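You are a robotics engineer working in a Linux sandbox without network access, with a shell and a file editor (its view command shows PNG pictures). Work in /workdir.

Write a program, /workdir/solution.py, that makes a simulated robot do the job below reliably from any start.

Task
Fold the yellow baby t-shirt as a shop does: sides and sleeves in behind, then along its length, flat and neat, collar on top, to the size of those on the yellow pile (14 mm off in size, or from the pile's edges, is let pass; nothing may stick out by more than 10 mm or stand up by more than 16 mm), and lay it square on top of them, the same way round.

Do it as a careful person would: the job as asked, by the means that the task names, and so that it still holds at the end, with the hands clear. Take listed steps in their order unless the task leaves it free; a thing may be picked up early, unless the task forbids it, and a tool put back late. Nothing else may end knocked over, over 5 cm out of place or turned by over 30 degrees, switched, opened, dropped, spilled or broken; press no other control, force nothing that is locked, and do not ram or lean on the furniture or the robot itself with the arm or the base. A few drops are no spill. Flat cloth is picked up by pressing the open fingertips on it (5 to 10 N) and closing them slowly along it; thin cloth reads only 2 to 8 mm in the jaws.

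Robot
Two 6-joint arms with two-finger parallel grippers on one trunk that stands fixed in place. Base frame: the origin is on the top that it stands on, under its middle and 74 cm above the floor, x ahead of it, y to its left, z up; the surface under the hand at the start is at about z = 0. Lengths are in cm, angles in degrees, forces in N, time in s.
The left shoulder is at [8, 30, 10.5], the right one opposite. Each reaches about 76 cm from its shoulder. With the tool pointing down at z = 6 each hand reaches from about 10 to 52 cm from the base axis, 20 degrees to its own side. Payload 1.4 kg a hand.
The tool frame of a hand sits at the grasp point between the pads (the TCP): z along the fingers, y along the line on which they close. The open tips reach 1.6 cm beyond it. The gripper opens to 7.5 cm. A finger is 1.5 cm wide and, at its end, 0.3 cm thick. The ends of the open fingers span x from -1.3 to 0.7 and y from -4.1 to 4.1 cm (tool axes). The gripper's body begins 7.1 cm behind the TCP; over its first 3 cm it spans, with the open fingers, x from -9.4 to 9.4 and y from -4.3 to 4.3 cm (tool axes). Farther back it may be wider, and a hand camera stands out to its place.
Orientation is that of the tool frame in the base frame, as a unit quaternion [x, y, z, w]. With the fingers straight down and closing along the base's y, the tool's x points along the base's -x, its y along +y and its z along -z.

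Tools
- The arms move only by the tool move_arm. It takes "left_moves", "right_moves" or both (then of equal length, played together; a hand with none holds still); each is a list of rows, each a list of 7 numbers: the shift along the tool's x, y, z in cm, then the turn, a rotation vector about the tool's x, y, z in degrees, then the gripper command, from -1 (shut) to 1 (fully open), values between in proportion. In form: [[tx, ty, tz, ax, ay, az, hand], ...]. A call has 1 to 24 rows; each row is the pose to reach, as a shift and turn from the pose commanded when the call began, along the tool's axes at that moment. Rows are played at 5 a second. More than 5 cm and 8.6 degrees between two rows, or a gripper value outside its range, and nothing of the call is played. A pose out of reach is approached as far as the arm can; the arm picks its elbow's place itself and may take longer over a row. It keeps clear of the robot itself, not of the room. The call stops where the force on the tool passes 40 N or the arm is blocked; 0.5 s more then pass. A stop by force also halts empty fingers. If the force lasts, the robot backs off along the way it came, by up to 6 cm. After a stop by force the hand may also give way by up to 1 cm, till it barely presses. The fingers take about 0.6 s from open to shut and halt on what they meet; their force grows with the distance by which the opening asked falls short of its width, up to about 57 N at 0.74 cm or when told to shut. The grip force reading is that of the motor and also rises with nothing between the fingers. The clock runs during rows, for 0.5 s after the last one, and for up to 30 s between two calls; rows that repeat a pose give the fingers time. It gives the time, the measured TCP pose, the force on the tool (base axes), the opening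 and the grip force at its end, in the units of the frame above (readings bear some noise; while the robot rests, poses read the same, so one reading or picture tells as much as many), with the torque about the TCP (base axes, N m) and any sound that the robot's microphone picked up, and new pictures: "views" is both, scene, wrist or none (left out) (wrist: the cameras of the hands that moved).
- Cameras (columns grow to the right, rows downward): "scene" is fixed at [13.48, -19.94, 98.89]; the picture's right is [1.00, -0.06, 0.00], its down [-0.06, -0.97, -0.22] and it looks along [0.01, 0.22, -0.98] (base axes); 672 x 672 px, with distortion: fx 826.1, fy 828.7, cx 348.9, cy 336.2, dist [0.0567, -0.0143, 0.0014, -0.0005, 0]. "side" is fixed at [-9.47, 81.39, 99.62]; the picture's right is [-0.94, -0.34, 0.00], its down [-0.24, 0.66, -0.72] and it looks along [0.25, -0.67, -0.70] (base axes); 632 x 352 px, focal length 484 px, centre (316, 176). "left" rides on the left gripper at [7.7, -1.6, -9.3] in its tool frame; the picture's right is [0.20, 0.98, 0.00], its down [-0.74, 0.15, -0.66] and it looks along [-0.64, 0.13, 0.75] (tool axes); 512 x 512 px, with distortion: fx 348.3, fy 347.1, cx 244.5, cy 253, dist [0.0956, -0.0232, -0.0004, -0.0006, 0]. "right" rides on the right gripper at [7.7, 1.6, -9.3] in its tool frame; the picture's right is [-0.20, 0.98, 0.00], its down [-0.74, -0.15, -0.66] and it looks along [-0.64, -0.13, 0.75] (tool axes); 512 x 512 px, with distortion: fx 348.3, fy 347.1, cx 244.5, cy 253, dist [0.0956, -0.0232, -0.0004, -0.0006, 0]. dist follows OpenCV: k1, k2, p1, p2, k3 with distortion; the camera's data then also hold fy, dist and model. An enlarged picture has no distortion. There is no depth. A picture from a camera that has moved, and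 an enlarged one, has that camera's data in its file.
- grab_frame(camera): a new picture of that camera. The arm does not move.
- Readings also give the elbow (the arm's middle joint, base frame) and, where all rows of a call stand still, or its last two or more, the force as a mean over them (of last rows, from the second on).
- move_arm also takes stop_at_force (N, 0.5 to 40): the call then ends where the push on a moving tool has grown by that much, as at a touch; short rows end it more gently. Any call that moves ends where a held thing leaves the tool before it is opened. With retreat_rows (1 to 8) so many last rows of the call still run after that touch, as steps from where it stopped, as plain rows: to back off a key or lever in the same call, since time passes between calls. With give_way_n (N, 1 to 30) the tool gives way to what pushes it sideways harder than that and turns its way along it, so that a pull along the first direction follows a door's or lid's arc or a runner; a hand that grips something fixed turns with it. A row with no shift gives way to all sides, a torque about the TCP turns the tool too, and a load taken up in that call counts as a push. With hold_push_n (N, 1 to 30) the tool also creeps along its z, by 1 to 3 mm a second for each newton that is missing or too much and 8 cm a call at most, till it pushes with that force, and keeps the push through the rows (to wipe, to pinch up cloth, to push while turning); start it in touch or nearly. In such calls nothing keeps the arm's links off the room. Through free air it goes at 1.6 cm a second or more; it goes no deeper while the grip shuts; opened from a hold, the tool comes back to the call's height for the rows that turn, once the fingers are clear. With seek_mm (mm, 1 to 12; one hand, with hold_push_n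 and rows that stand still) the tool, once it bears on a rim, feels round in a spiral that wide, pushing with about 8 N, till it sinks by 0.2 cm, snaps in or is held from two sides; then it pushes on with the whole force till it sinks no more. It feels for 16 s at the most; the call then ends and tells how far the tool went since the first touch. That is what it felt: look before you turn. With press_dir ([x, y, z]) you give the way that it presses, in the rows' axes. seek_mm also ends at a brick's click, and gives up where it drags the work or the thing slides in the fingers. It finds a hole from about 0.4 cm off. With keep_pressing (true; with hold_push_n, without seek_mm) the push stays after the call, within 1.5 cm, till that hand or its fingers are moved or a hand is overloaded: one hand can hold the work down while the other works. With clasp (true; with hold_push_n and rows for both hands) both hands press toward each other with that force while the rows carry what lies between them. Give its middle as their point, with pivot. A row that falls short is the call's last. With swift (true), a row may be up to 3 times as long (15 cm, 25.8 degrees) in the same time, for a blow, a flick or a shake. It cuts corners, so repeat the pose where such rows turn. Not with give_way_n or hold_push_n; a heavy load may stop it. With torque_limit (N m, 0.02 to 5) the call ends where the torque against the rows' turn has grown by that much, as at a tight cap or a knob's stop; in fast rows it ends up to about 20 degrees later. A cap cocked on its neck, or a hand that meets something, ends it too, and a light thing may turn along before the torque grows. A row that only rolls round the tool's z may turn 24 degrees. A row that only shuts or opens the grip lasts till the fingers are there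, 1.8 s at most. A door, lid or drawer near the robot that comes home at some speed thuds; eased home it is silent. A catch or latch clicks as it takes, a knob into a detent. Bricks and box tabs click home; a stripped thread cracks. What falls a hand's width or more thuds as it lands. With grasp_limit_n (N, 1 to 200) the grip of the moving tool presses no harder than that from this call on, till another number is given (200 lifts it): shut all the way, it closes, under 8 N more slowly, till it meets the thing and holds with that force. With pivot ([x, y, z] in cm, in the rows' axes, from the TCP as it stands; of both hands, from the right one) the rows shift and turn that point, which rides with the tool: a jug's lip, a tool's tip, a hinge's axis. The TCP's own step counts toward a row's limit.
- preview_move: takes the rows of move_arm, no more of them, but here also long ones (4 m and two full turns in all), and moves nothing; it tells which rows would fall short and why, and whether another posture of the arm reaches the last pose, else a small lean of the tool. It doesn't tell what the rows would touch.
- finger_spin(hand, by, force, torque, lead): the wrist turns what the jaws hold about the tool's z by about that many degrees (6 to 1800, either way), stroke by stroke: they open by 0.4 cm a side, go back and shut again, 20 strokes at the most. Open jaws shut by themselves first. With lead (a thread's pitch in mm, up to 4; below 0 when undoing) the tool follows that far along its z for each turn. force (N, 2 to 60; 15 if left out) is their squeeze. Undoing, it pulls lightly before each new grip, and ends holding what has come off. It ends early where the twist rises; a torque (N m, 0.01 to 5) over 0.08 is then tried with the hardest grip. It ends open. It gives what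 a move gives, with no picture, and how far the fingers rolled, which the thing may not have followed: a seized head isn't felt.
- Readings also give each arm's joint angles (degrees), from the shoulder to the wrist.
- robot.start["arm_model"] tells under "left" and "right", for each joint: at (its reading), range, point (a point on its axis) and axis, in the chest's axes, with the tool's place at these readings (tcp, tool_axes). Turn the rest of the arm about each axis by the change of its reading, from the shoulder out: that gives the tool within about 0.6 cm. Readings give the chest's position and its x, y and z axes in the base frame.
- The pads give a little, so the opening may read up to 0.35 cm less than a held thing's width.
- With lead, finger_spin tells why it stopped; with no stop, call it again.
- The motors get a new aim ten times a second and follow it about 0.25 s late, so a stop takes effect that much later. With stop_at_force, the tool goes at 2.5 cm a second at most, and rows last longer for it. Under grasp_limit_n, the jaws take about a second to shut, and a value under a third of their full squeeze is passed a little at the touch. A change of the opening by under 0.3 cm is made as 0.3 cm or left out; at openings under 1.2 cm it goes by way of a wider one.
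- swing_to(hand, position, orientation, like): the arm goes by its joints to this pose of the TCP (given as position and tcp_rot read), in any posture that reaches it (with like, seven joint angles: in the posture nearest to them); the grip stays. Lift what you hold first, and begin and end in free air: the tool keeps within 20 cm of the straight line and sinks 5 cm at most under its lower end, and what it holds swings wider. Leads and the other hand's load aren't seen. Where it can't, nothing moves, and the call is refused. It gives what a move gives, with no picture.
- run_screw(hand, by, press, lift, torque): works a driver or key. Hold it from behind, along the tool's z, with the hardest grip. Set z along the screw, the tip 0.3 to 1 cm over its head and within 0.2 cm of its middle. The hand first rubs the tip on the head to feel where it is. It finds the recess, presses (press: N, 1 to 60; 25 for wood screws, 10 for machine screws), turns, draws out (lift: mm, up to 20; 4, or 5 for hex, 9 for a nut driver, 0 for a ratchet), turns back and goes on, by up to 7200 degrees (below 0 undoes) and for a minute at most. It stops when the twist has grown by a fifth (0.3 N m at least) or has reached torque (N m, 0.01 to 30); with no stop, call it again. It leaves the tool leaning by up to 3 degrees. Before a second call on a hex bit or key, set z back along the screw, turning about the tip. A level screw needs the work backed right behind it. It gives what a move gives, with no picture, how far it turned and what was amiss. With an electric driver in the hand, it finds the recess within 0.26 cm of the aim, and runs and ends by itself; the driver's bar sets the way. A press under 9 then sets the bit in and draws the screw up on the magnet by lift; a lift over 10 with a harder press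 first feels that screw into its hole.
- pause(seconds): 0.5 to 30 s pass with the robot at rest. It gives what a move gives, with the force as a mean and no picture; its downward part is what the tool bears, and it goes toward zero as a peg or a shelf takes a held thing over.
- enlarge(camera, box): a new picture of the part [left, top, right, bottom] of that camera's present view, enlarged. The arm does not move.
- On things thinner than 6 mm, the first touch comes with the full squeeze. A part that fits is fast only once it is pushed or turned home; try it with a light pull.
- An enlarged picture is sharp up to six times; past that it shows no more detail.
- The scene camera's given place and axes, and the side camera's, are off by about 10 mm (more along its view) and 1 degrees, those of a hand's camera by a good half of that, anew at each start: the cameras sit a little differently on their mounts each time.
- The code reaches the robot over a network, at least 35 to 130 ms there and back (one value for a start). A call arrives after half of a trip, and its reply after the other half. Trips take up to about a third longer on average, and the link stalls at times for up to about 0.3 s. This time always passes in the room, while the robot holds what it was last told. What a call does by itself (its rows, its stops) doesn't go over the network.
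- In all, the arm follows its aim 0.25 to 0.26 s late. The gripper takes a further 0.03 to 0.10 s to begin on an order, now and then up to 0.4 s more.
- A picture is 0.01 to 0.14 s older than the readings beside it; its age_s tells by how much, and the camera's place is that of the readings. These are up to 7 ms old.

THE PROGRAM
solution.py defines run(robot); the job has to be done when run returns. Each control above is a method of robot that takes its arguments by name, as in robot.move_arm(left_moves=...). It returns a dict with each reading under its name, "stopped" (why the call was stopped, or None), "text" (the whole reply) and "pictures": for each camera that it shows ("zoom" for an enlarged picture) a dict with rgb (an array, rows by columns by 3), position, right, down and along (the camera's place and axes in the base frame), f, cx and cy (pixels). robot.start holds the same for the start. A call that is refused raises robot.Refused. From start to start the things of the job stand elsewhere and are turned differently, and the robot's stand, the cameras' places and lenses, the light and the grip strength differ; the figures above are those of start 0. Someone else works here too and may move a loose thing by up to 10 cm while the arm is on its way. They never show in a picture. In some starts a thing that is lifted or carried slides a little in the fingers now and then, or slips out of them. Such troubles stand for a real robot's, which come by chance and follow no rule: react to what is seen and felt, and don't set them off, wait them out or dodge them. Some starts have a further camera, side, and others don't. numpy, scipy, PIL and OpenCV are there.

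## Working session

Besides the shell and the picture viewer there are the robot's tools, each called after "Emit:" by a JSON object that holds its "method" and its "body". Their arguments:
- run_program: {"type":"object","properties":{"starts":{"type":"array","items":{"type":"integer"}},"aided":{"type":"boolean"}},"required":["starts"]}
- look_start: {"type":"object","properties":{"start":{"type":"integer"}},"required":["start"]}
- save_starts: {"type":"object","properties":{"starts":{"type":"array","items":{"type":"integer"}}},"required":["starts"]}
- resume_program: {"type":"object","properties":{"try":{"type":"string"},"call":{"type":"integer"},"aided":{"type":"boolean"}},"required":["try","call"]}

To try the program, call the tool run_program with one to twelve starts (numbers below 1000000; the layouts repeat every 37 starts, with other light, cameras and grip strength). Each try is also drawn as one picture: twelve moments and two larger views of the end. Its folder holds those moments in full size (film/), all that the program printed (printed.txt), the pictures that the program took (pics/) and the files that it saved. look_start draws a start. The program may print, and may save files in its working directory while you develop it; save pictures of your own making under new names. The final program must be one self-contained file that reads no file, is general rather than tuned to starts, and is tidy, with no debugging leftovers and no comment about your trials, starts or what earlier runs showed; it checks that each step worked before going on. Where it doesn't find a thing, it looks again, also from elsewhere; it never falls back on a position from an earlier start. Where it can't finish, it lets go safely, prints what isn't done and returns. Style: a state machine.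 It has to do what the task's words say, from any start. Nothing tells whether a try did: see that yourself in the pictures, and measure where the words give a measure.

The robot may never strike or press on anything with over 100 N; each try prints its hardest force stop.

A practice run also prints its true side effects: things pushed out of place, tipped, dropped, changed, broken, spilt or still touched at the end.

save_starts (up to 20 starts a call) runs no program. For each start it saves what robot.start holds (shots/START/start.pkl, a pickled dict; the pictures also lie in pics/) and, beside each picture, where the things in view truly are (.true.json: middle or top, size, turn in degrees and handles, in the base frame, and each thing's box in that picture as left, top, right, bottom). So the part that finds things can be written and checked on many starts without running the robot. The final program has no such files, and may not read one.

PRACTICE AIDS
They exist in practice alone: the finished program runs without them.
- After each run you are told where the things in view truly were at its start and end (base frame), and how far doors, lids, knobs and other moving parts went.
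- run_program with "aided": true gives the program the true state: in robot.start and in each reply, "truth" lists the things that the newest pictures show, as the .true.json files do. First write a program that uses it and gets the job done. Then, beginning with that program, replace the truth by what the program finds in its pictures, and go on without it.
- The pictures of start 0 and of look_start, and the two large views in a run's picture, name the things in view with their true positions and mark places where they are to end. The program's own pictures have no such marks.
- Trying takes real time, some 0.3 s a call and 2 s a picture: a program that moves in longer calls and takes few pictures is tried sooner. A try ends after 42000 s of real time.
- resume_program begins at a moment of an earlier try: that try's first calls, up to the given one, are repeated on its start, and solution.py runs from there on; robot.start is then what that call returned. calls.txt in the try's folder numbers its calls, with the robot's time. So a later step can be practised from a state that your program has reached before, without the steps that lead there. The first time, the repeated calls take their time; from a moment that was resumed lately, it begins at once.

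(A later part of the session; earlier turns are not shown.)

```bash
cd /workdir && ls && wc -l src/*.py dev/*.py
```

```text
dev
pics
runs
shots
solution.py
src
start0
tmp
   166 src/hands.py
   318 src/job.py
   398 src/motion.py
   405 src/vision.py
    15 dev/after.py
    15 dev/draw.py
   127 dev/e.py
     5 dev/ed.py
    13 dev/fake.py
    31 dev/g.py
    13 dev/grid.py
    72 dev/h.py
    86 dev/j.py
     9 dev/last.py
   129 dev/lib.py
   190 dev/mot.py
   305 dev/p.py
     9 dev/row.py
     7 dev/st.py
    78 dev/steps.py
    13 dev/sum.py
    20 dev/tv.py
    18 dev/x.py
  2442 total
```

```bash
cd /workdir && cat src/job.py
```

```text
from hands import *

# ---------------------------------------------------------------- the job

SHIRT_LENGTH = 33.8
FLAT = Pattern(("hem", (0, 0), (12.5, 0)), ("side", (12.5, 0), (12.9, 19.7)), ("sleeve", (12.9, 19.7), (16.3, 19.3)),
               ("sleeve", (16.3, 19.3), (20.1, 25.2)), ("sleeve", (20.1, 25.2), (13.2, 29.6)),
               ("shoulder", (13.2, 29.6), (6.2, 32.1)), ("collar", (6.2, 32.1), (4.4, SHIRT_LENGTH)),
               ("collar", (4.4, SHIRT_LENGTH), (0, 32.8)))
BODY_ONLY = Pattern(("hem", (0, 0), (12.5, 0)), ("side", (12.5, 0), (12.8, 14)))
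STRIP = Pattern(("hem", (0, 0), (8, 0)), ("side", (8, 0), (8, 31)), ("shoulder", (8, 31), (6.2, 32.1)),
                ("collar", (6.2, 32.1), (4.4, SHIRT_LENGTH)), ("collar", (4.4, SHIRT_LENGTH), (0, 32.8)))
FOLDED = Pattern(("crease", (0, -8.3), (6.5, -8.1)), ("side", (6.9, -7.4), (7.8, 5.6)),
                 ("shoulder", (7.6, 5.9), (4.4, 8.3)), ("neck", (4.4, 8.3), (0, 7.3)))
PACKET = Pattern(("crease", (0, -8.6), (7.6, -8.6)), ("side", (8, -8), (8, 6)), ("hem", (7.6, 7), (0, 7.8)))
PRINT_PLACE = (.6, -4.4)
PACKET_HEIGHT = 2
SIDE_CREASE, HALF_WIDTH, HEM_SHORT, COLLAR_BEYOND, LEAN = 9.2, 8, 1.6, 4.3, 55
NEAR = np.arange(-30, 31, 10)
PATS = [(across * (-1) ** row, along) for row, along in enumerate((0, -3.3, -6.3, 3, 5.5)) for across in (2.7, -2.7)]
HEM_PATH = ((26, 22, HOLD, 16), (34, 37, LOOSE, 16), (34, 36.9, LOOSE, .2), (42, 37, LOOSE, 8), (42, 36.9, LOOSE, .1),
            (32, 29.5, LOOSE, 8), (21, 19, HOLD, 8), (11, 9, HOLD, 12), (4, 3.2, HOLD, 12))
SIDE_PATS = [(6.8, along) for along in (17, 22, 27)] + [(0, 27), (0, 23)] + [(-6.8, along) for along in (27, 22, 17)]
STATION, BESIDE_PILE = np.array([28, 22]), np.array([30, 3])
GRIP_ALONG, SIGNS, SAG = 1, (1, -1), 2
SEARCH_PLACES = [(x, y) for x in (22, 40) for y in (0, 22, -22)]


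def folded_shirt(shapes):
    """The frame of a shop-folded shirt on top of a pile, and the share of its outline that shows."""
    found = [(0, None)]
    for shape in shapes[:3]:
        shape = shape.top()
        duck = shape.print_frame()
        if duck is None or shape.area > 340:
            continue
        for turn in (0, 90, 180, 270):
            frame = FOLDED.fit(shape, duck.angle + turn + np.arange(-40, 41, 10))
            share = FOLDED.share(shape, frame, within=.9)
            if distance(frame.local(duck.origin), PRINT_PLACE) < 2 and share > .75:
                found.append((share * np.mean(~look_up(shape.hidden, frame.point(*FOLDED.points.T))), frame))
    return max(found, key=lambda f: f[0])[::-1]


def reach_across(frame):
    """Half the extent of a pile along y."""
    return np.abs([frame.left[1], frame.up[1]]) @ PILE_HALF


class Job(Hands):
    """Each state looks, acts and returns the next state; None ends the job."""

    def __init__(self, robot):
        super().__init__(robot)
        self.home = self.place = self.edge = self.shape = self.frame = None
        self.open_sides = []

    # -------- finding things

    def find_pile(self, just_moved=False):
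        """Look for the pile from above, and with the hands' cameras if too little of it shows."""
        self.park()
        shapes = Map([self.scene()], self.pile_top - .4).shapes()
        frame, shown = folded_shirt(shapes)
        if shown < .7:
            blobs = [s.centre for s in shapes if abs(s.centre[1]) > 15]
            guesses = [f.origin for f in (frame, self.pile) if f] + sorted(blobs, key=lambda b: -abs(b[1]))[:1]
            frame = self.search_pile(guesses + [np.array([25, y]) for y in (48, -48, 32, -32)])
        if self.home is None:
            self.home = frame
        elif not just_moved and distance(frame.origin, self.pile.origin) > 3:
            self.home = Frame(self.home.origin + frame.origin - self.pile.origin,
                              self.home.angle + frame.angle - self.pile.angle)
        self.pile = frame

    def search_pile(self, guesses):
        for point in guesses:
            for _ in range(3):
                shapes = Map([self.overlook(point)], self.pile_top - .4).shapes()
                frame, _ = folded_shirt(shapes)
                near = [s.centre for s in shapes if distance(s.centre, point) < 20]
                if frame and distance(frame.origin, point) < 3.5:
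                    return frame
                if not near:
                    break
                point = frame.origin if frame else near[0]
        raise Trouble("the pile is not found")

    def find_shirt(self, height=CLOTH_HEIGHT):
        """Look from above, and with the hands' cameras wherever the shirt goes out of that picture."""
        self.park()
        table = Map([self.scene().blank(self.pile, PILE_HALF + 1.2, PILE_HEIGHT)], height)
        looked = [self.pile.origin]
        while len(looked) < 6:
            shape = next(iter(table.shapes()), None)
            places = SEARCH_PLACES if shape is None else (shape.outline + 3 * shape.outward)[~shape.seen]
            places = np.array([p for p in places if p[0] > 12 and min(distance(p, q) for q in looked) > 11])
            if len(places) < (1 if shape is None else 8):
                break
            near = np.linalg.norm(places[:, None] - places, axis=-1) < 10
            looked.append(places[near[np.argmax(near.sum(1))]].mean(0))
            view = self.overlook(looked[-1]).blank(self.pile, PILE_HALF + 2, PILE_HEIGHT)
            table.add(view if shape is None else register(view, at(looked[-1], 0), shape, 22, 3)[0])
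        if not table.shapes():
            raise Trouble("the shirt is not found")
        return table.shapes()[0]

    def move_pile(self, target, turn=0):
        """Slide the whole pile, by a way that keeps clear of the arms' feet, and look where it has got to."""
        pile, self.pile = self.pile, None
        inner, outer = sorted((pile.origin, target), key=lambda point: point[0])
        corner = [np.array([outer[0], inner[1]])] if inner[0] < 23 < outer[0] and abs(inner[1]) > 35 else []
        try:
            self.drag([pile.origin, *corner, target], PILE_HEIGHT + (-1 if self.pile_top == PILE_HEIGHT else .1), turn)
        finally:
            self.pile = Frame(target, pile.angle)
        self.find_pile(just_moved=True)

    # -------- states

    def survey(self):
        """Find the pile and choose where the shirt is to lie face down, making room for its sleeves."""
        self.find_pile()
        side = np.sign(self.pile.origin[1])
        room = abs(self.pile.origin[1]) - reach_across(self.pile)
        if room < 20.5:
            self.move_pile(self.pile.origin + [0, side * (23 - room)])
            return self.survey
        self.park()
        self.edge = min(Map([self.scene()], 0).far_edge(), 50)
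        self.place = Frame((np.clip(self.edge - SHIRT_LENGTH - 2, 8, 10), side * min(room - 24, 0)), 0)
        return self.look_over

    def look_over(self):
        """Tell whether the shirt lies flat on its face, or with its hem straight and free, or neither."""
        shape = self.shape = self.find_shirt()
        face_up = shape.print_frame() is not None
        frame = self.frame = FLAT.fit(shape, NEAR, ("hem", "side", "shoulder", "collar"))
        shares = [FLAT.share(shape, frame, (edge,), sign, 1.5) for edge in ("hem", "side", "shoulder", "collar")
                  for sign in (1, -1)]
        sleeves = [shape.reach(frame, sign, 15, 32) for sign in (1, -1)]
        if shape.area > 700: self.log("NOTE flat", round(min(shares), 1), np.round(sleeves, 1), round(shape.area))
        if not face_up and min(shares) > .6 and min(sleeves) > 17.8:
            self.open_sides = sorted(HANDS, key=lambda h: sleeves[HANDS.index(h)])
            return self.fold_side
        frame = self.frame = BODY_ONLY.fit(shape, 180 + NEAR)
        corners = shape.gaps(frame.point(np.array([12.2, -12.2]), np.zeros(2)))
        if shape.area > 420: self.log("NOTE rect", round(BODY_ONLY.share(shape, frame), 2), corners.round(1))
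        if shape.area > 420 and BODY_ONLY.share(shape, frame) > .9 and corners.max() < 1.3:
            return self.turn_over
        return self.spread

    def spread(self):
        """Lift the shirt by its cuffs and lay it out face up, hem away from the robot, its collar part under it."""
        shape, middle = self.shape, np.array([27, self.place.origin[1]])
        front = shape.print_frame() or Frame(shape.centre, 180)
        cuffs, grips, paths = dict(zip(HANDS, shape.both_cuffs(front)[::-1])), {}, {}
        askew = wrap(90 - bearing(cuffs["left"][1] - cuffs["right"][1]))
        for hand, (_, corner, end, side) in cuffs.items():
            grip = grips[hand] = Grip(corner + 1.3 * end, side, 2.2)
            y, stop = middle[1] + 18.2 * SIDE[hand], min(self.edge, 45) - 23
            top, turn = np.array([stop + 14, y]), wrap(-90 * SIDE[hand] - grip.jaws)
            jaws = grip.jaws + turn
            paths[hand] = grip.approach() + [
                Stop(at(grip.held, 5), grip.jaws, HOLD), Stop(at((grip.held + top) / 2, 15), jaws - turn / 2, LOOSE),
                Stop(at(top, 31), jaws, LOOSE), Stop((stop + 28, y, 30), jaws, LOOSE, speed=14),
                Stop((stop + 28, y, 29.9), jaws, LOOSE, speed=.2),
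                Stop((stop + 13.8, y, 13), jaws, HOLD, speed=14), Stop((stop + 2.5, y, 3), jaws, HOLD, speed=14),
                Stop((stop, y, 1.3), jaws, HOLD, (0, -15 * SIDE[hand]), speed=12)]
            paths[hand] += leaving(paths[hand][-1], np.array([0, SIDE[hand]]))
        plan = self.plan(paths) if abs(askew) < 35 else None
        if plan is None or plan.clash > -.3 or plan.cost > 100:
            self.drag([shape.centre, middle], 0, np.clip(1.15 * askew, -130, 130))
        else:
            self.let_go(self.take(paths, grips, shape), 2.5)
        return self.look_over

    def turn_over(self):
        """Lift the shirt by its hem and lay it face down, drawing it toward the robot."""
        shape, body, grips, paths = self.shape, self.frame, {}, {}
        hem = np.array([shape.edge(body.point(across, 6), -body.up) for across in np.arange(-13, 13.1, .2)])
        straight = hem[np.abs(body.local(hem)[:, 1]) < .8]
        for hand in HANDS:
            end = straight[np.argmax(SIDE[hand] * straight[:, 1])] - 1.3 * body.side(hand) * body.left
            grips[hand] = Grip(shape.edge(end + 3 * body.up, -body.up), body.up)
        half = distance(grips["left"].point, grips["right"].point) / 2 + 1.3
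        for hand, grip in grips.items():
            across, jaws = SIDE[hand] * half, grip.jaws + wrap(-body.angle, 180)
            paths[hand] = grip.approach() + [Stop(at(grip.held + body.up, 7), grip.jaws, HOLD, speed=16)] + [
                Stop(at(self.place.point(across, along), height), jaws, firm, speed=speed)
                for along, height, firm, speed in HEM_PATH]
            paths[hand].append(Stop(at(self.place.point(across - .3 * SIDE[hand], 1), 1.2), jaws, HOLD, (10, 0), 10))
            paths[hand] += leaving(paths[hand][-1], -self.place.up)
        self.let_go(self.take(paths, grips, shape))
        return self.look_over

    def flip(self, hand, point, crease, rise, ahead=0, swing=0):
        """Take a point of a side's edge and lay it over a crease along the shirt."""
        frame = self.frame
        grip, (across, along) = Grip(point, -SIDE[hand] * frame.left), frame.local(point)
        target = frame.point(2 * SIDE[hand] * crease - across, along + ahead)
        way = unit(target - point)
        path = grip.approach() + arc(point + .8 * way, target - .8 * way, grip.jaws, rise, 1, swing * frame.up, 15)
        self.let_go(self.take({hand: path + leaving(path[-1], way)}, {hand: grip}, self.shape))

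    def fold_side(self):
        """Fold one side and its sleeve onto the back, by the cuff."""
        hand, crease = self.open_sides[0], SIDE_CREASE
        if len(self.open_sides) == 1:
            crease += np.clip(HALF_WIDTH - self.shape.reach(self.frame, -SIDE[hand], 16, 28), -1, 1)
        self.flip(hand, self.shape.farthest(SIDE[hand] * self.frame.left), crease, 1.1, ahead=2.2, swing=-3.3)
        self.open_sides.pop(0)
        return self.check_sides

    def check_sides(self):
        """Measure how far the folded sides reach."""
        shape = self.shape = self.find_shirt(.7)
        if self.open_sides:
            self.frame = FLAT.fit(shape, NEAR, ("hem", "side", "shoulder", "collar"), SIDE[self.open_sides[0]])
        else:
            self.frame = STRIP.fit(shape, NEAR)
        for hand in set(HANDS) - set(self.open_sides):
            self.log("NOTE", hand[0], np.round([shape.reach(self.frame, SIDE[hand], a, a + 5) for a in (0, 8, 16, 21, 26)], 1))
        return self.fold_side if self.open_sides else self.press_sides

    def press_sides(self):
        """Pat the side folds and the sleeves down, so that they keep their place."""
        self.dab(self.frame, SIDE_PATS, 0, 2.6)
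        return self.fold_length

    def fold_length(self):
        """Take the hem by both sides and lay it on the shoulders."""
        shape = self.shape = self.find_shirt(.7)
        strip = STRIP.fit(shape, NEAR)
        top = strip.local(shape.outline)[:, 1].max()
        grips, paths = side_grips(shape, strip, 2.2, 2.4, 4), {}
        half = distance(grips["left"].shut, grips["right"].shut) / 2
        for hand, grip in grips.items():
            inward = -SIDE[hand] * strip.left
            end = strip.point(SIDE[hand] * min(half, 6.7), top - HEM_SHORT - 2.2)
            paths[hand] = grip.approach(3) + [Stop(at(grip.shut, 1.5), grip.jaws, STEADY, 35 * inward, speed=9)]
            paths[hand] += arc(grip.shut, end, bearing(inward), .6, 2.6, lean=55 * inward, roll=180 * SIDE[hand])
            paths[hand] += leaving(paths[hand][-1], -2 * inward)
        self.let_go(self.take(paths, grips, shape, thin=False))
        self.frame = strip.shifted(0, top - PILE_HALF[1])
        return self.press

    def find_packet(self):
        """The frame in the middle of the folded shirt, and its half sizes."""
        shape = self.shape = self.find_shirt(PACKET_HEIGHT - .5)
        frame = PACKET.fit(shape, self.frame.angle + np.arange(-40, 41, 10))
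        outline = frame.local(shape.outline)
        low, high = outline.min(0), outline.max(0)
        self.frame = frame.shifted(*(low + high) / 2)
        self.log("NOTE K", (high - low).round(1), round(self.frame.angle))
        return self.frame, (high - low) / 2

    def press(self):
        """Pat the folds down."""
        packet, _ = self.find_packet()
        self.dab(packet, PATS, 0, WIDE)
        return self.turn_packet

    def turn_packet(self):
        """Slide the folded shirt to beside the pile, the same way round."""
        packet, _ = self.find_packet()
        goal = Frame(BESIDE_PILE * [1, np.sign(self.home.origin[1])], self.pile.angle)
        turn = wrap(goal.angle - packet.angle)
        if abs(turn) < 50 and distance(packet.origin, goal.origin) < 5:
            return self.stack
        turn = np.clip(1.1 * turn, -150, 150)
        self.drag([packet.origin, goal.origin], .2, turn)
        self.frame = Frame(goal.origin, packet.angle + turn)
        return self.turn_packet

    def stacking_path(self, packet, half, sign):
        """The grip in the middle of one side, and the stops that turn the folded shirt over onto the pile."""
        grip = Grip(self.shape.edge(packet.point(0, GRIP_ALONG), sign * packet.left), -sign * packet.left, 3, 5.5, 5)
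        pile, drop, turn = self.pile, 2 * half[0] - 1.5, wrap(self.pile.angle - packet.angle)
        lift = [(packet, half[0] - 1.5 - drop * (1 - np.cos(angle)), 1 + drop * np.sin(angle), lean, 12)
                for angle, lean in zip(np.radians([8, 30, 60]), (0, 0, 20))]
        high, first = PILE_HEIGHT + drop + 2, half[0] - 1.5 - SAG
        carry = [(packet, -half[0] - SAG, high, LEAN, 14), (pile, first, high, LEAN, 12), (pile, first, high - .1, LEAN, .15)]
        lay = [(pile, first - (first + half[0] - 1.5) * np.sin(angle), PILE_HEIGHT + 1.7 + (drop - 2.5) * np.cos(angle),
                LEAN, 7) for angle in np.radians([0, 22, 45, 68, 90])]
        path = grip.approach(3.8) + [
            Stop(at(frame.point(sign * across, GRIP_ALONG), height), grip.jaws + turn * (frame is pile),
                 LEVEL if frame is pile else STEADY, sign * lean * frame.left, speed)
            for frame, across, height, lean, speed in lift + carry + lay]
        return grip, path + leaving(path[-1], -2 * sign * pile.left)

    def stack(self):
        """Lift the folded shirt by one side and lay it face up on the pile."""
        packet, half = self.find_packet()
        hand = "left" if self.pile.origin[1] > 0 else "right"
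        ways = [self.stacking_path(packet, half, sign) for sign in SIGNS]
        grip, path = min(ways, key=lambda way: self.plan({hand: way[1]}).cost)
        self.let_go(self.take({hand: path}, {hand: grip}, self.shape, thin=False), 2.5)
        self.pile_top = PILE_HEIGHT + PACKET_HEIGHT
        return self.check_stack

    def check_stack(self):
        self.park()
        return self.smooth

    def smooth(self):
        """Pat down what the fingers have raised."""
        self.dab(self.pile, PATS, PILE_HEIGHT, WIDE)
        return self.put_back

    def put_back(self):
        """Slide the pile back to its place."""
        turn = wrap(self.home.angle - self.pile.angle)
        if distance(self.pile.origin, self.home.origin) < 2 and abs(turn) < 15:
            self.park()
            return None
        self.move_pile(self.home.origin, turn)
        return self.put_back
```

```bash
cd /workdir && cat src/motion.py
```

```text
import copy
import re

import cv2
import numpy as np
from scipy import ndimage, optimize
from scipy.spatial.transform import Rotation

HANDS = ("left", "right")
SIDE = {"left": 1, "right": -1}
OTHER = {"left": "right", "right": "left"}
PILE_HALF, PILE_HEIGHT = np.array([8.15, 8.9]), 6


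class Trouble(Exception):
    """A step did not go as it should."""


# ---------------------------------------------------------------- geometry

def heading(degrees):
    angle = np.radians(degrees)
    return np.stack([np.cos(angle), np.sin(angle)], -1)


def bearing(vector):
    vector = np.asarray(vector)
    return np.degrees(np.arctan2(vector[..., 1], vector[..., 0]))


def wrap(degrees, period=360):
    return (degrees + period / 2) % period - period / 2


def unit(vector):
    return np.asarray(vector) / max(np.linalg.norm(vector), 1e-9)


def at(point, height):
    return np.array([point[0], point[1], height], float)


def distance(a, b):
    return float(np.linalg.norm(np.subtract(a, b)))


class Frame:
    """Coordinates on the table: across to the left, and along toward the collar."""

    def __init__(self, origin, angle):
        self.origin, self.angle = np.array(origin, float), float(angle)
        self.up, self.left = heading(angle), heading(angle + 90)

    def point(self, across, along):
        return self.origin + np.multiply.outer(across, self.left) + np.multiply.outer(along, self.up)

    def local(self, points):
        return (np.asarray(points) - self.origin) @ np.array([self.left, self.up]).T

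    def shifted(self, across, along, turn=0):
        return Frame(self.point(across, along), self.angle + turn)

    def side(self, hand):
        """The sign of across on this hand's side."""
        return SIDE[hand] * np.sign(self.left[1])


# ---------------------------------------------------------------- arms

DOWN = Rotation.from_quat([0, 1, 0, 0])
TIP = np.array([0, 0, 1.6])
# Balls (x, y, z, radius) round the left hand, from its fingertips, in tool axes.
HAND_BALLS = np.array([[-.5, 3, -4.6, 2.5], [-.5, -3, -4.6, 2.5], [-7, 3.5, -9, 2.5], [-7, -3.5, -9, 2.5],
                       [-2.5, 0, -10, 4], [8.7, -1.8, -12.4, 1.6], [-4.6, 0, -17, 4.2]])
RADII = np.r_[HAND_BALLS[:, 3], 4, 5.2, 3.8, 3.8, 7, 4.5, 4.5, 5]
# Capsules (end, end, radius) round the left half of the robot's fixed parts.
BODY = (((.8, 0, 0), (-.3, 0, 5.7), 5.4), ((-.3, 0, 5.7), (-9, 0, 39), 3.2),
        ((6, 30, 0), (6, 30, 11.8), 6.5), ((5.5, 23.6, 3.5), (5.5, 36.4, 3.5), 5.4))
FARTHEST_X = 55.5


def tool_rotation(turns):
    """Tool orientations from rows of (yaw, lean of the fingers along x, along y)."""
    yaw, along_x, along_y = np.radians(np.atleast_2d(turns)).T
    zero = 0 * yaw
    return (Rotation.from_rotvec(np.c_[along_y, -along_x, zero])
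            * Rotation.from_rotvec(np.c_[zero, zero, yaw]) * DOWN)


def tool_turns(rotation):
    """The inverse of tool_rotation."""
    fingers = rotation.apply([0, 0, 1])
    lean = np.degrees(np.arccos(np.clip(-fingers[2], -1, 1))) * unit(fingers[:2])
    upright = (tool_rotation([0, *lean])[0] * DOWN.inv()).inv() * rotation
    return np.r_[bearing(-upright.apply([1, 0, 0])), lean]


def turn_between(nodes, others):
    """The angle that the tool would turn through from each node to the other, at its fastest rate."""
    shares = np.linspace(0, 1, 5)[:, None, None]
    rotations = [tool_rotation(turns[:, 3:]) for turns in nodes + shares * (others - nodes)]
    return 4 * np.degrees(np.max([(a.inv() * b).magnitude() for a, b in zip(rotations, rotations[1:])], 0))


def body_gap(balls):
    centres = balls[:, :9].copy()
    centres[..., 1] = np.abs(centres[..., 1])
    gap = np.inf
    for start, end, radius in BODY:
        axis = np.subtract(end, start)
        share = np.clip((centres - start) @ axis / (axis @ axis), 0, 1)
        apart = np.linalg.norm(centres - start - share[..., None] * axis, axis=-1)
        gap = np.minimum(gap, (apart - radius - RADII[:9]).min(-1))
    return gap


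def arm_gap(balls, others):
    squares = (balls ** 2).sum(-1)[..., None] + (others ** 2).sum(-1) - 2 * balls @ others.T
    return (np.sqrt(np.maximum(squares, 0)) - RADII[:, None] - RADII).min((-1, -2))


class Arm:
    """Closed-form kinematics of one arm."""

    def __init__(self, model, chest):
        joints = [0, 1, 3, 4, 5, 6]
        point, axis = np.array(model["point"]) + chest, np.array(model["axis"])
        axes = np.array(model["tool_axes"]).T
        tip = np.array(model["tcp"]) + chest + axes @ TIP
        wrist = point[6] + axis[6] * ((point[5] - point[6]) @ axis[6])
        self.range = np.array(model["range"])[joints]
        self.base = point[0][:2]
        self.wrist = axes.T @ (wrist - tip) * [1, 0, 1]
        chain = np.array([[distance(p[:2], self.base), p[2]] for p in (point[1], point[3], point[4], wrist)])
        self.shoulder, self.links = chain[0], np.linalg.norm(np.diff(chain, axis=0), axis=1)
        self.sign = np.round([axis[0][2], 1, 1, 1, axis[5][0], axis[6][2]])
        self.zero = np.zeros(6)
        self.zero = np.array(model["at"])[joints] - self.solve(tip, axes[None])[0][0]

    def radial(self, point):
        return bearing(np.asarray(point)[..., :2] - self.base)

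    def solve(self, tip, axes):
        """Joint angles, their least margin to a limit, and the balls round the arm."""
        upper, fore, last = self.links
        wrist = tip + axes @ self.wrist
        reach = np.linalg.norm(wrist[:, :2] - self.base, axis=1)
        out = (wrist[:, :2] - self.base) / reach[:, None]
        fingers = axes[:, :, 2]
        sideways = fingers[:, 1] * out[:, 0] - fingers[:, 0] * out[:, 1]
        pitch = np.arctan2(fingers[:, 2], (fingers[:, :2] * out).sum(1))
        pitch -= 2 * np.pi * (pitch > np.pi / 2)
        knuckle = np.c_[reach - last * np.cos(pitch), wrist[:, 2] - last * np.sin(pitch)]
        span = knuckle - self.shoulder
        cosine = ((span ** 2).sum(1) - upper ** 2 - fore ** 2) / (2 * upper * fore)
        bend = np.arccos(np.clip(cosine, -1, 1))
        rise = np.arctan2(span[:, 1], span[:, 0]) + np.arctan2(fore * np.sin(bend), upper + fore * np.cos(bend))
        normal = np.c_[-np.sin(pitch)[:, None] * out, np.cos(pitch)]
        roll = np.arctan2(-(axes[:, :, 1] * normal).sum(1), -(axes[:, :, 0] * normal).sum(1))
        angles = np.degrees(np.c_[np.arctan2(out[:, 1], out[:, 0]), -rise, bend, rise - bend - pitch,
                                  np.arcsin(np.clip(sideways, -1, 1)), roll]) * self.sign + self.zero
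        margin = np.minimum(angles - self.range[:, 0], self.range[:, 1] - angles).min(1)
        margin = np.minimum.reduce([margin, 300 * (.995 - np.abs(cosine)), 4 * (reach - 5)])
        elbow = self.shoulder + upper * np.c_[np.cos(rise), np.sin(rise)]
        shoulder, elbow, knuckle = (np.c_[self.base + p[:, :1] * out, p[:, 1]]
                                    for p in (0 * elbow + self.shoulder, elbow, knuckle))
        hand = tip + (axes @ (HAND_BALLS[:, :3] * [1, np.sign(self.base[1]), 1]).T).transpose(0, 2, 1)
        links = [wrist + 6 * normal, knuckle, .7 * knuckle + .3 * elbow, .4 * knuckle + .6 * elbow, elbow,
                 .7 * elbow + .3 * shoulder, .45 * elbow + .55 * shoulder, .2 * elbow + .8 * shoulder]
        return angles, margin, np.concatenate([hand, np.stack(links, 1)], 1)


# ---------------------------------------------------------------- planning and moving

# Weights on straying from the wished yaw, lean along the jaws' line, and lean across it.
FREE, LOOSE, HOLD, LEVEL, TOUCH = (0, .1, .1), (.1, .1, .1), (1, .4, .4), (8, 1, 8), (4, 80, 4)
YAW_STEPS, LEAN_STEPS = np.arange(-180, 180, 15.), np.arange(-40, 41, 8.)
STRAYS = np.stack(np.meshgrid(YAW_STEPS, LEAN_STEPS, LEAN_STEPS, indexing="ij"), -1)


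class Stop:
    """A place on a hand's path: fingertips, the line the jaws close on, and the fingers' lean."""

    def __init__(self, tip, jaws=None, firm=FREE, lean=(0, 0), speed=22):
        self.tip, self.lean = np.array(tip, float), np.array(lean, float)
        self.jaws, self.firm, self.speed = jaws, firm, speed

    def shifted(self, by):
        return Stop(self.tip + by, self.jaws, self.firm, self.lean, self.speed)


class Plan:
    """Nodes (tip, yaw, lean) for each hand; marks are the nodes of the stops."""

    def __init__(self, nodes, speeds, marks, cost, clash):
        self.nodes, self.speeds, self.marks, self.cost, self.clash = nodes, speeds, marks, cost, clash
        self.done = 0

    @property
    def feasible(self):
        return self.clash < .8


class Motion:
    """Plans hand orientations that keep the arms clear, and plays the paths."""

    def __init__(self, robot):
        self.robot, self.reading = robot, robot.start
        chest = np.array(robot.start["chest position"])
        self.arm = {h: Arm(robot.start["arm_model"][h], chest) for h in HANDS}
        self.aim = {h: self.measured(h) for h in HANDS}
        self.grip = {h: self.opening(h) for h in HANDS}
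        self.pile, self.pile_top = None, PILE_HEIGHT

    def tip(self, hand):
        rotation = Rotation.from_quat(self.reading[hand + "_tcp_rot"])
        return np.array(self.reading[hand + "_position"]) + rotation.apply(TIP)

    def opening(self, hand):
        return self.reading[hand + "_opening"]

    def measured(self, hand):
        return np.r_[self.tip(hand), tool_turns(Rotation.from_quat(self.reading[hand + "_tcp_rot"]))]

    def balls(self, hand, node):
        return self.arm[hand].solve(node[:3], tool_rotation(node[3:]).as_matrix())[2][0]

    def plan(self, paths):
        """paths gives equally many stops for each hand that moves."""
        steps, marks = [], []
        for i in range(len(next(iter(paths.values())))):
            count = 1
            for hand, path in paths.items():
                way = distance(path[i].tip, path[i - 1].tip if i else self.aim[hand][:3])
                free = FREE in (path[i].firm, path[max(i - 1, 0)].firm)
                turn = 0 if free else abs(wrap(path[i].jaws - path[max(i - 1, 0)].jaws))
                count = max(count, int(np.ceil(max(way / 5, turn / 40))), 4 * (free and (i == 0 or way > 8)))
            steps.append(count)
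            marks.append(sum(steps))
        wishes = {h: self.wishes(h, path, marks) for h, path in paths.items()}
        options = {h: [self.options(h, *node) for node in zip(*wishes[h])] for h in paths}
        balls = {h: [self.balls(h, self.aim[h])] * marks[-1] if h not in paths else None for h in HANDS}
        best = None
        for first in paths:
            nodes, costs, trial = {}, {}, dict(balls)
            for hand in (first, OTHER[first], first) if len(paths) == 2 else (first,):
                nodes[hand], trial[hand], costs[hand] = self.search(
                    hand, wishes[hand][0], options[hand], trial[OTHER[hand]])
            cost, clash = sum(c[0] for c in costs.values()), max(c[1] for c in costs.values())
            if best is None or cost < best.cost:
                speeds = np.repeat([stop.speed for stop in paths[first]], steps)
                best = Plan(nodes, speeds, marks, cost, clash)
            if clash <= 0:
                break
        return best

    def wishes(self, hand, path, marks):
        """The wished node, and its weights, at each step of the path; free moves bow round the arm's foot."""
        arm, start, steps = self.arm[hand], self.aim[hand], np.arange(1, marks[-1] + 1)
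        stops = np.array([np.r_[start[:3], start[4:]]] + [
            np.r_[s.tip, s.lean + (s.firm != LEVEL) * np.clip(2 * (s.tip[2] - 13), 0, 50) * heading(arm.radial(s.tip))]
            for s in path])
        nodes = np.array([np.interp(steps, [0] + marks, column) for column in stops.T]).T
        places, yaws, before = [0], [start[3]], None
        for stop, mark in zip(path, marks):
            if stop.jaws is not None or mark == marks[-1]:
                yaw = arm.radial(stop.tip) if stop.jaws is None else stop.jaws + 90
                held = before is not None and FREE not in (before.firm, stop.firm)
                places.append(mark)
                yaws.append(yaws[-1] + (wrap(stop.jaws - before.jaws) if held else wrap(yaw - yaws[-1], 180)))
                before = stop
        firm = np.array([FREE] + [stop.firm for stop in path])
        ahead = np.searchsorted(marks, steps) + 1
        weights = np.where(np.isin(steps, marks)[:, None], firm[ahead], np.minimum(firm[ahead], firm[ahead - 1]))
        reach = np.interp(steps, [0] + marks, np.linalg.norm(stops[:, :2] - arm.base, axis=1))
        turn = np.interp(steps, [0] + marks, arm.radial(stops))
        free = weights[:, 0] == 0
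        nodes[free, :2] = (arm.base + reach[:, None] * heading(turn))[free]
        return np.insert(nodes, 3, np.interp(steps, places, yaws), axis=1), weights

    def options(self, hand, node, weights):
        """Cost, clearance and balls of every orientation near the wished one."""
        strays = STRAYS.reshape(-1, 3)
        usable = np.flatnonzero(np.abs(wrap(strays[:, 0], 180)) <= (45 if weights[0] else 90))
        _, margin, balls = self.arm[hand].solve(node[:3], tool_rotation(node[3:] + strays[usable]).as_matrix())
        keep = margin >= min(-3, np.sort(margin)[-30])
        usable, strays, margin, balls = usable[keep], strays[usable[keep]], margin[keep], balls[keep]
        under = balls[:, 2:12, 2] - RADII[2:12]
        if self.pile is not None:
            beyond = np.abs(self.pile.local(balls[:, 2:12, :2])) - PILE_HALF
            beside = np.linalg.norm(np.maximum(beyond, 0), axis=-1) - RADII[2:12] - 2
            under = np.minimum(under, np.maximum(beside, under - self.pile_top - 1.5))
        gap = np.minimum.reduce([body_gap(balls), under.min(1) + .5, (margin - 5) / 2,
                                 FARTHEST_X - (balls[..., 0] + RADII).max(1) + 1.5])
        along = (strays[:, 1:] * heading(node[3] + strays[:, 0] + 90)).sum(1)
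        across = (strays[:, 1:] ** 2).sum(1) - along ** 2
        cost = (weights[0] * (wrap(strays[:, 0], 180) / 20) ** 2 + (weights[1] * along ** 2 + weights[2] * across) / 400
                + .1 * (wrap(node[3] + strays[:, 0] - self.arm[hand].radial(node)) / 90) ** 2)
        return usable, cost, gap, balls

    def search(self, hand, wishes, options, others):
        """The cheapest smooth chain of orientations, by dynamic programming."""
        yaw_change = np.abs(wrap(YAW_STEPS[:, None] - YAW_STEPS))
        lean_cost = ((LEAN_STEPS[:, None] - LEAN_STEPS) / 16) ** 2
        changes = ((yaw_change / 45) ** 2 + 1e4 * (yaw_change > 60), lean_cost, lean_cost)
        total = np.full(STRAYS.shape[:3], 1e6)
        total[tuple(np.array(total.shape) // 2)] = 0
        tables, gaps = [], []
        for k, (usable, cost, gap, balls) in enumerate(options):
            if others is not None:
                gap = np.minimum(gap, arm_gap(balls, others[k]) - .5)
            for axis, change in enumerate(changes):
                total = np.moveaxis((np.moveaxis(total, axis, -1)[..., None] + change).min(-2), -1, axis)
            own = np.full(total.size, 1e5)
            own[usable] = cost + 4 * np.maximum(0, 1.5 - gap) ** 2
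            total = total + own.reshape(total.shape)
            tables.append(total)
            gaps.append(gap)
        nodes, balls, clash, onward = [], [], -np.inf, 0
        for k in reversed(range(len(options))):
            best = np.argmin(tables[k] + onward)
            i, j, m = np.unravel_index(best, total.shape)
            onward = changes[0][i][:, None, None] + changes[1][j][:, None] + changes[2][m]
            option = min(np.searchsorted(options[k][0], best), len(gaps[k]) - 1)
            nodes.insert(0, wishes[k] + np.r_[0, 0, 0, STRAYS[i, j, m]])
            balls.insert(0, options[k][3][option])
            clash = max(clash, -gaps[k][option] if options[k][0][option] == best else 99)
        nodes = np.array([self.aim[hand]] + nodes)
        nodes[:, 3] = np.degrees(np.unwrap(np.radians(nodes[:, 3])))
        return nodes, balls, (total.min(), clash)

    def play(self, plan, upto=-1, **options):
        """Go on along a plan up to one of its stops."""
        if not plan.feasible:
            raise Trouble("no clear path for the arms")
        first, last = plan.done, plan.marks[upto]
        nodes = {h: np.vstack([self.aim[h], n[first + 1:last + 1]]) for h, n in plan.nodes.items()}
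        for n in nodes.values():
            n[0, 3] = n[1, 3] + wrap(n[0, 3] - n[1, 3])
        rows = np.full(last - first, 1e-3)
        for n in nodes.values():
            shifts = np.linalg.norm(np.diff(n[:, :3], axis=0), axis=1)
            rows = np.maximum.reduce([rows, shifts * 5 / plan.speeds[first:last], turn_between(n[:-1], n[1:]) / 7.5])
        clock = np.r_[0, np.cumsum(rows)]
        ends = clock[[0] + [m - first for m in plan.marks if first < m <= last]]
        times = np.concatenate([np.linspace(a, b, int(np.ceil(b - a)) + 1)[1:] for a, b in zip(ends, ends[1:])])
        plan.done = last
        self.send({h: np.array([np.interp(times, clock, c) for c in n.T]).T for h, n in nodes.items()}, **options)

    def go(self, paths, **options):
        self.play(self.plan(paths), **options)

    def shift(self, shifts, rows=1, **options):
        """A short straight move with the orientation kept."""
        self.send({h: self.aim[h] + np.linspace(0, np.r_[by, 0, 0, 0], rows + 1)[1:] for h, by in shifts.items()},
                  **options)

    def send(self, nodes, opening=None, over=1, views="none", **options):
        """Play nodes as rows; the jaws go to the opening over the first rows."""
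        detours = 0
        while count := len(next(iter(nodes.values()))):
            moves, grips = {}, {}
            for hand, n in nodes.items():
                n, back = n[:24], tool_rotation(self.aim[hand][3:])[0].inv()
                rotation = tool_rotation(n[:, 3:])
                shift = back.apply(n[:, :3] - rotation.apply(TIP) - self.aim[hand][:3]) + TIP
                grips[hand] = np.interp(np.arange(len(n)) + 1, [0, over],
                                        [self.grip[hand], self.grip[hand] if opening is None else opening])
                moves[hand + "_moves"] = np.c_[shift, (back * rotation).as_rotvec(degrees=True),
                                               np.clip(grips[hand] / 3.75 - 1, -1, 1)].tolist()
            try:
                self.reading = self.robot.move_arm(**moves, **options, views=views if count <= 24 else "none")
            except self.robot.Refused as refusal:
                raise Trouble(f"move refused: {refusal}")
            short = re.search(r"out of reach[^\n]*?row (\d+)", self.reading["text"])
            for hand, n in nodes.items():
                self.aim[hand] = self.measured(hand) if short or self.reading["stopped"] else n[:24][-1].copy()
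                self.grip[hand] = grips[hand][-1]
            if self.reading["stopped"]:
                raise Trouble(self.reading["stopped"])
            if not short:
                nodes = {h: n[24:] for h, n in nodes.items()}
                continue
            detours, row = detours + 1, int(short.group(1))
            if row >= count and all(distance(self.tip(h), n[-1, :3]) < 1.5 for h, n in nodes.items()):
                return
            if detours > 3:
                raise Trouble("a pose is out of reach")
            nodes = self.rejoined({h: n[min(row + 1, count - 1):] for h, n in nodes.items()})

    def rejoined(self, nodes):
        """Nodes with rows put before them that lead there from the present pose."""
        steps = {}
        for hand, n in nodes.items():
            self.aim[hand][3] = n[0, 3] + wrap(self.aim[hand][3] - n[0, 3])
            steps[hand] = n[0] - self.aim[hand]
        rows = 1 + int(max(max(np.linalg.norm(s[:3]) / 3, np.linalg.norm(s[3:]) / 5) for s in steps.values()))
        return {h: np.vstack([np.linspace(self.aim[h], n[0], rows + 1)[1:], n[1:]]) for h, n in nodes.items()}
```

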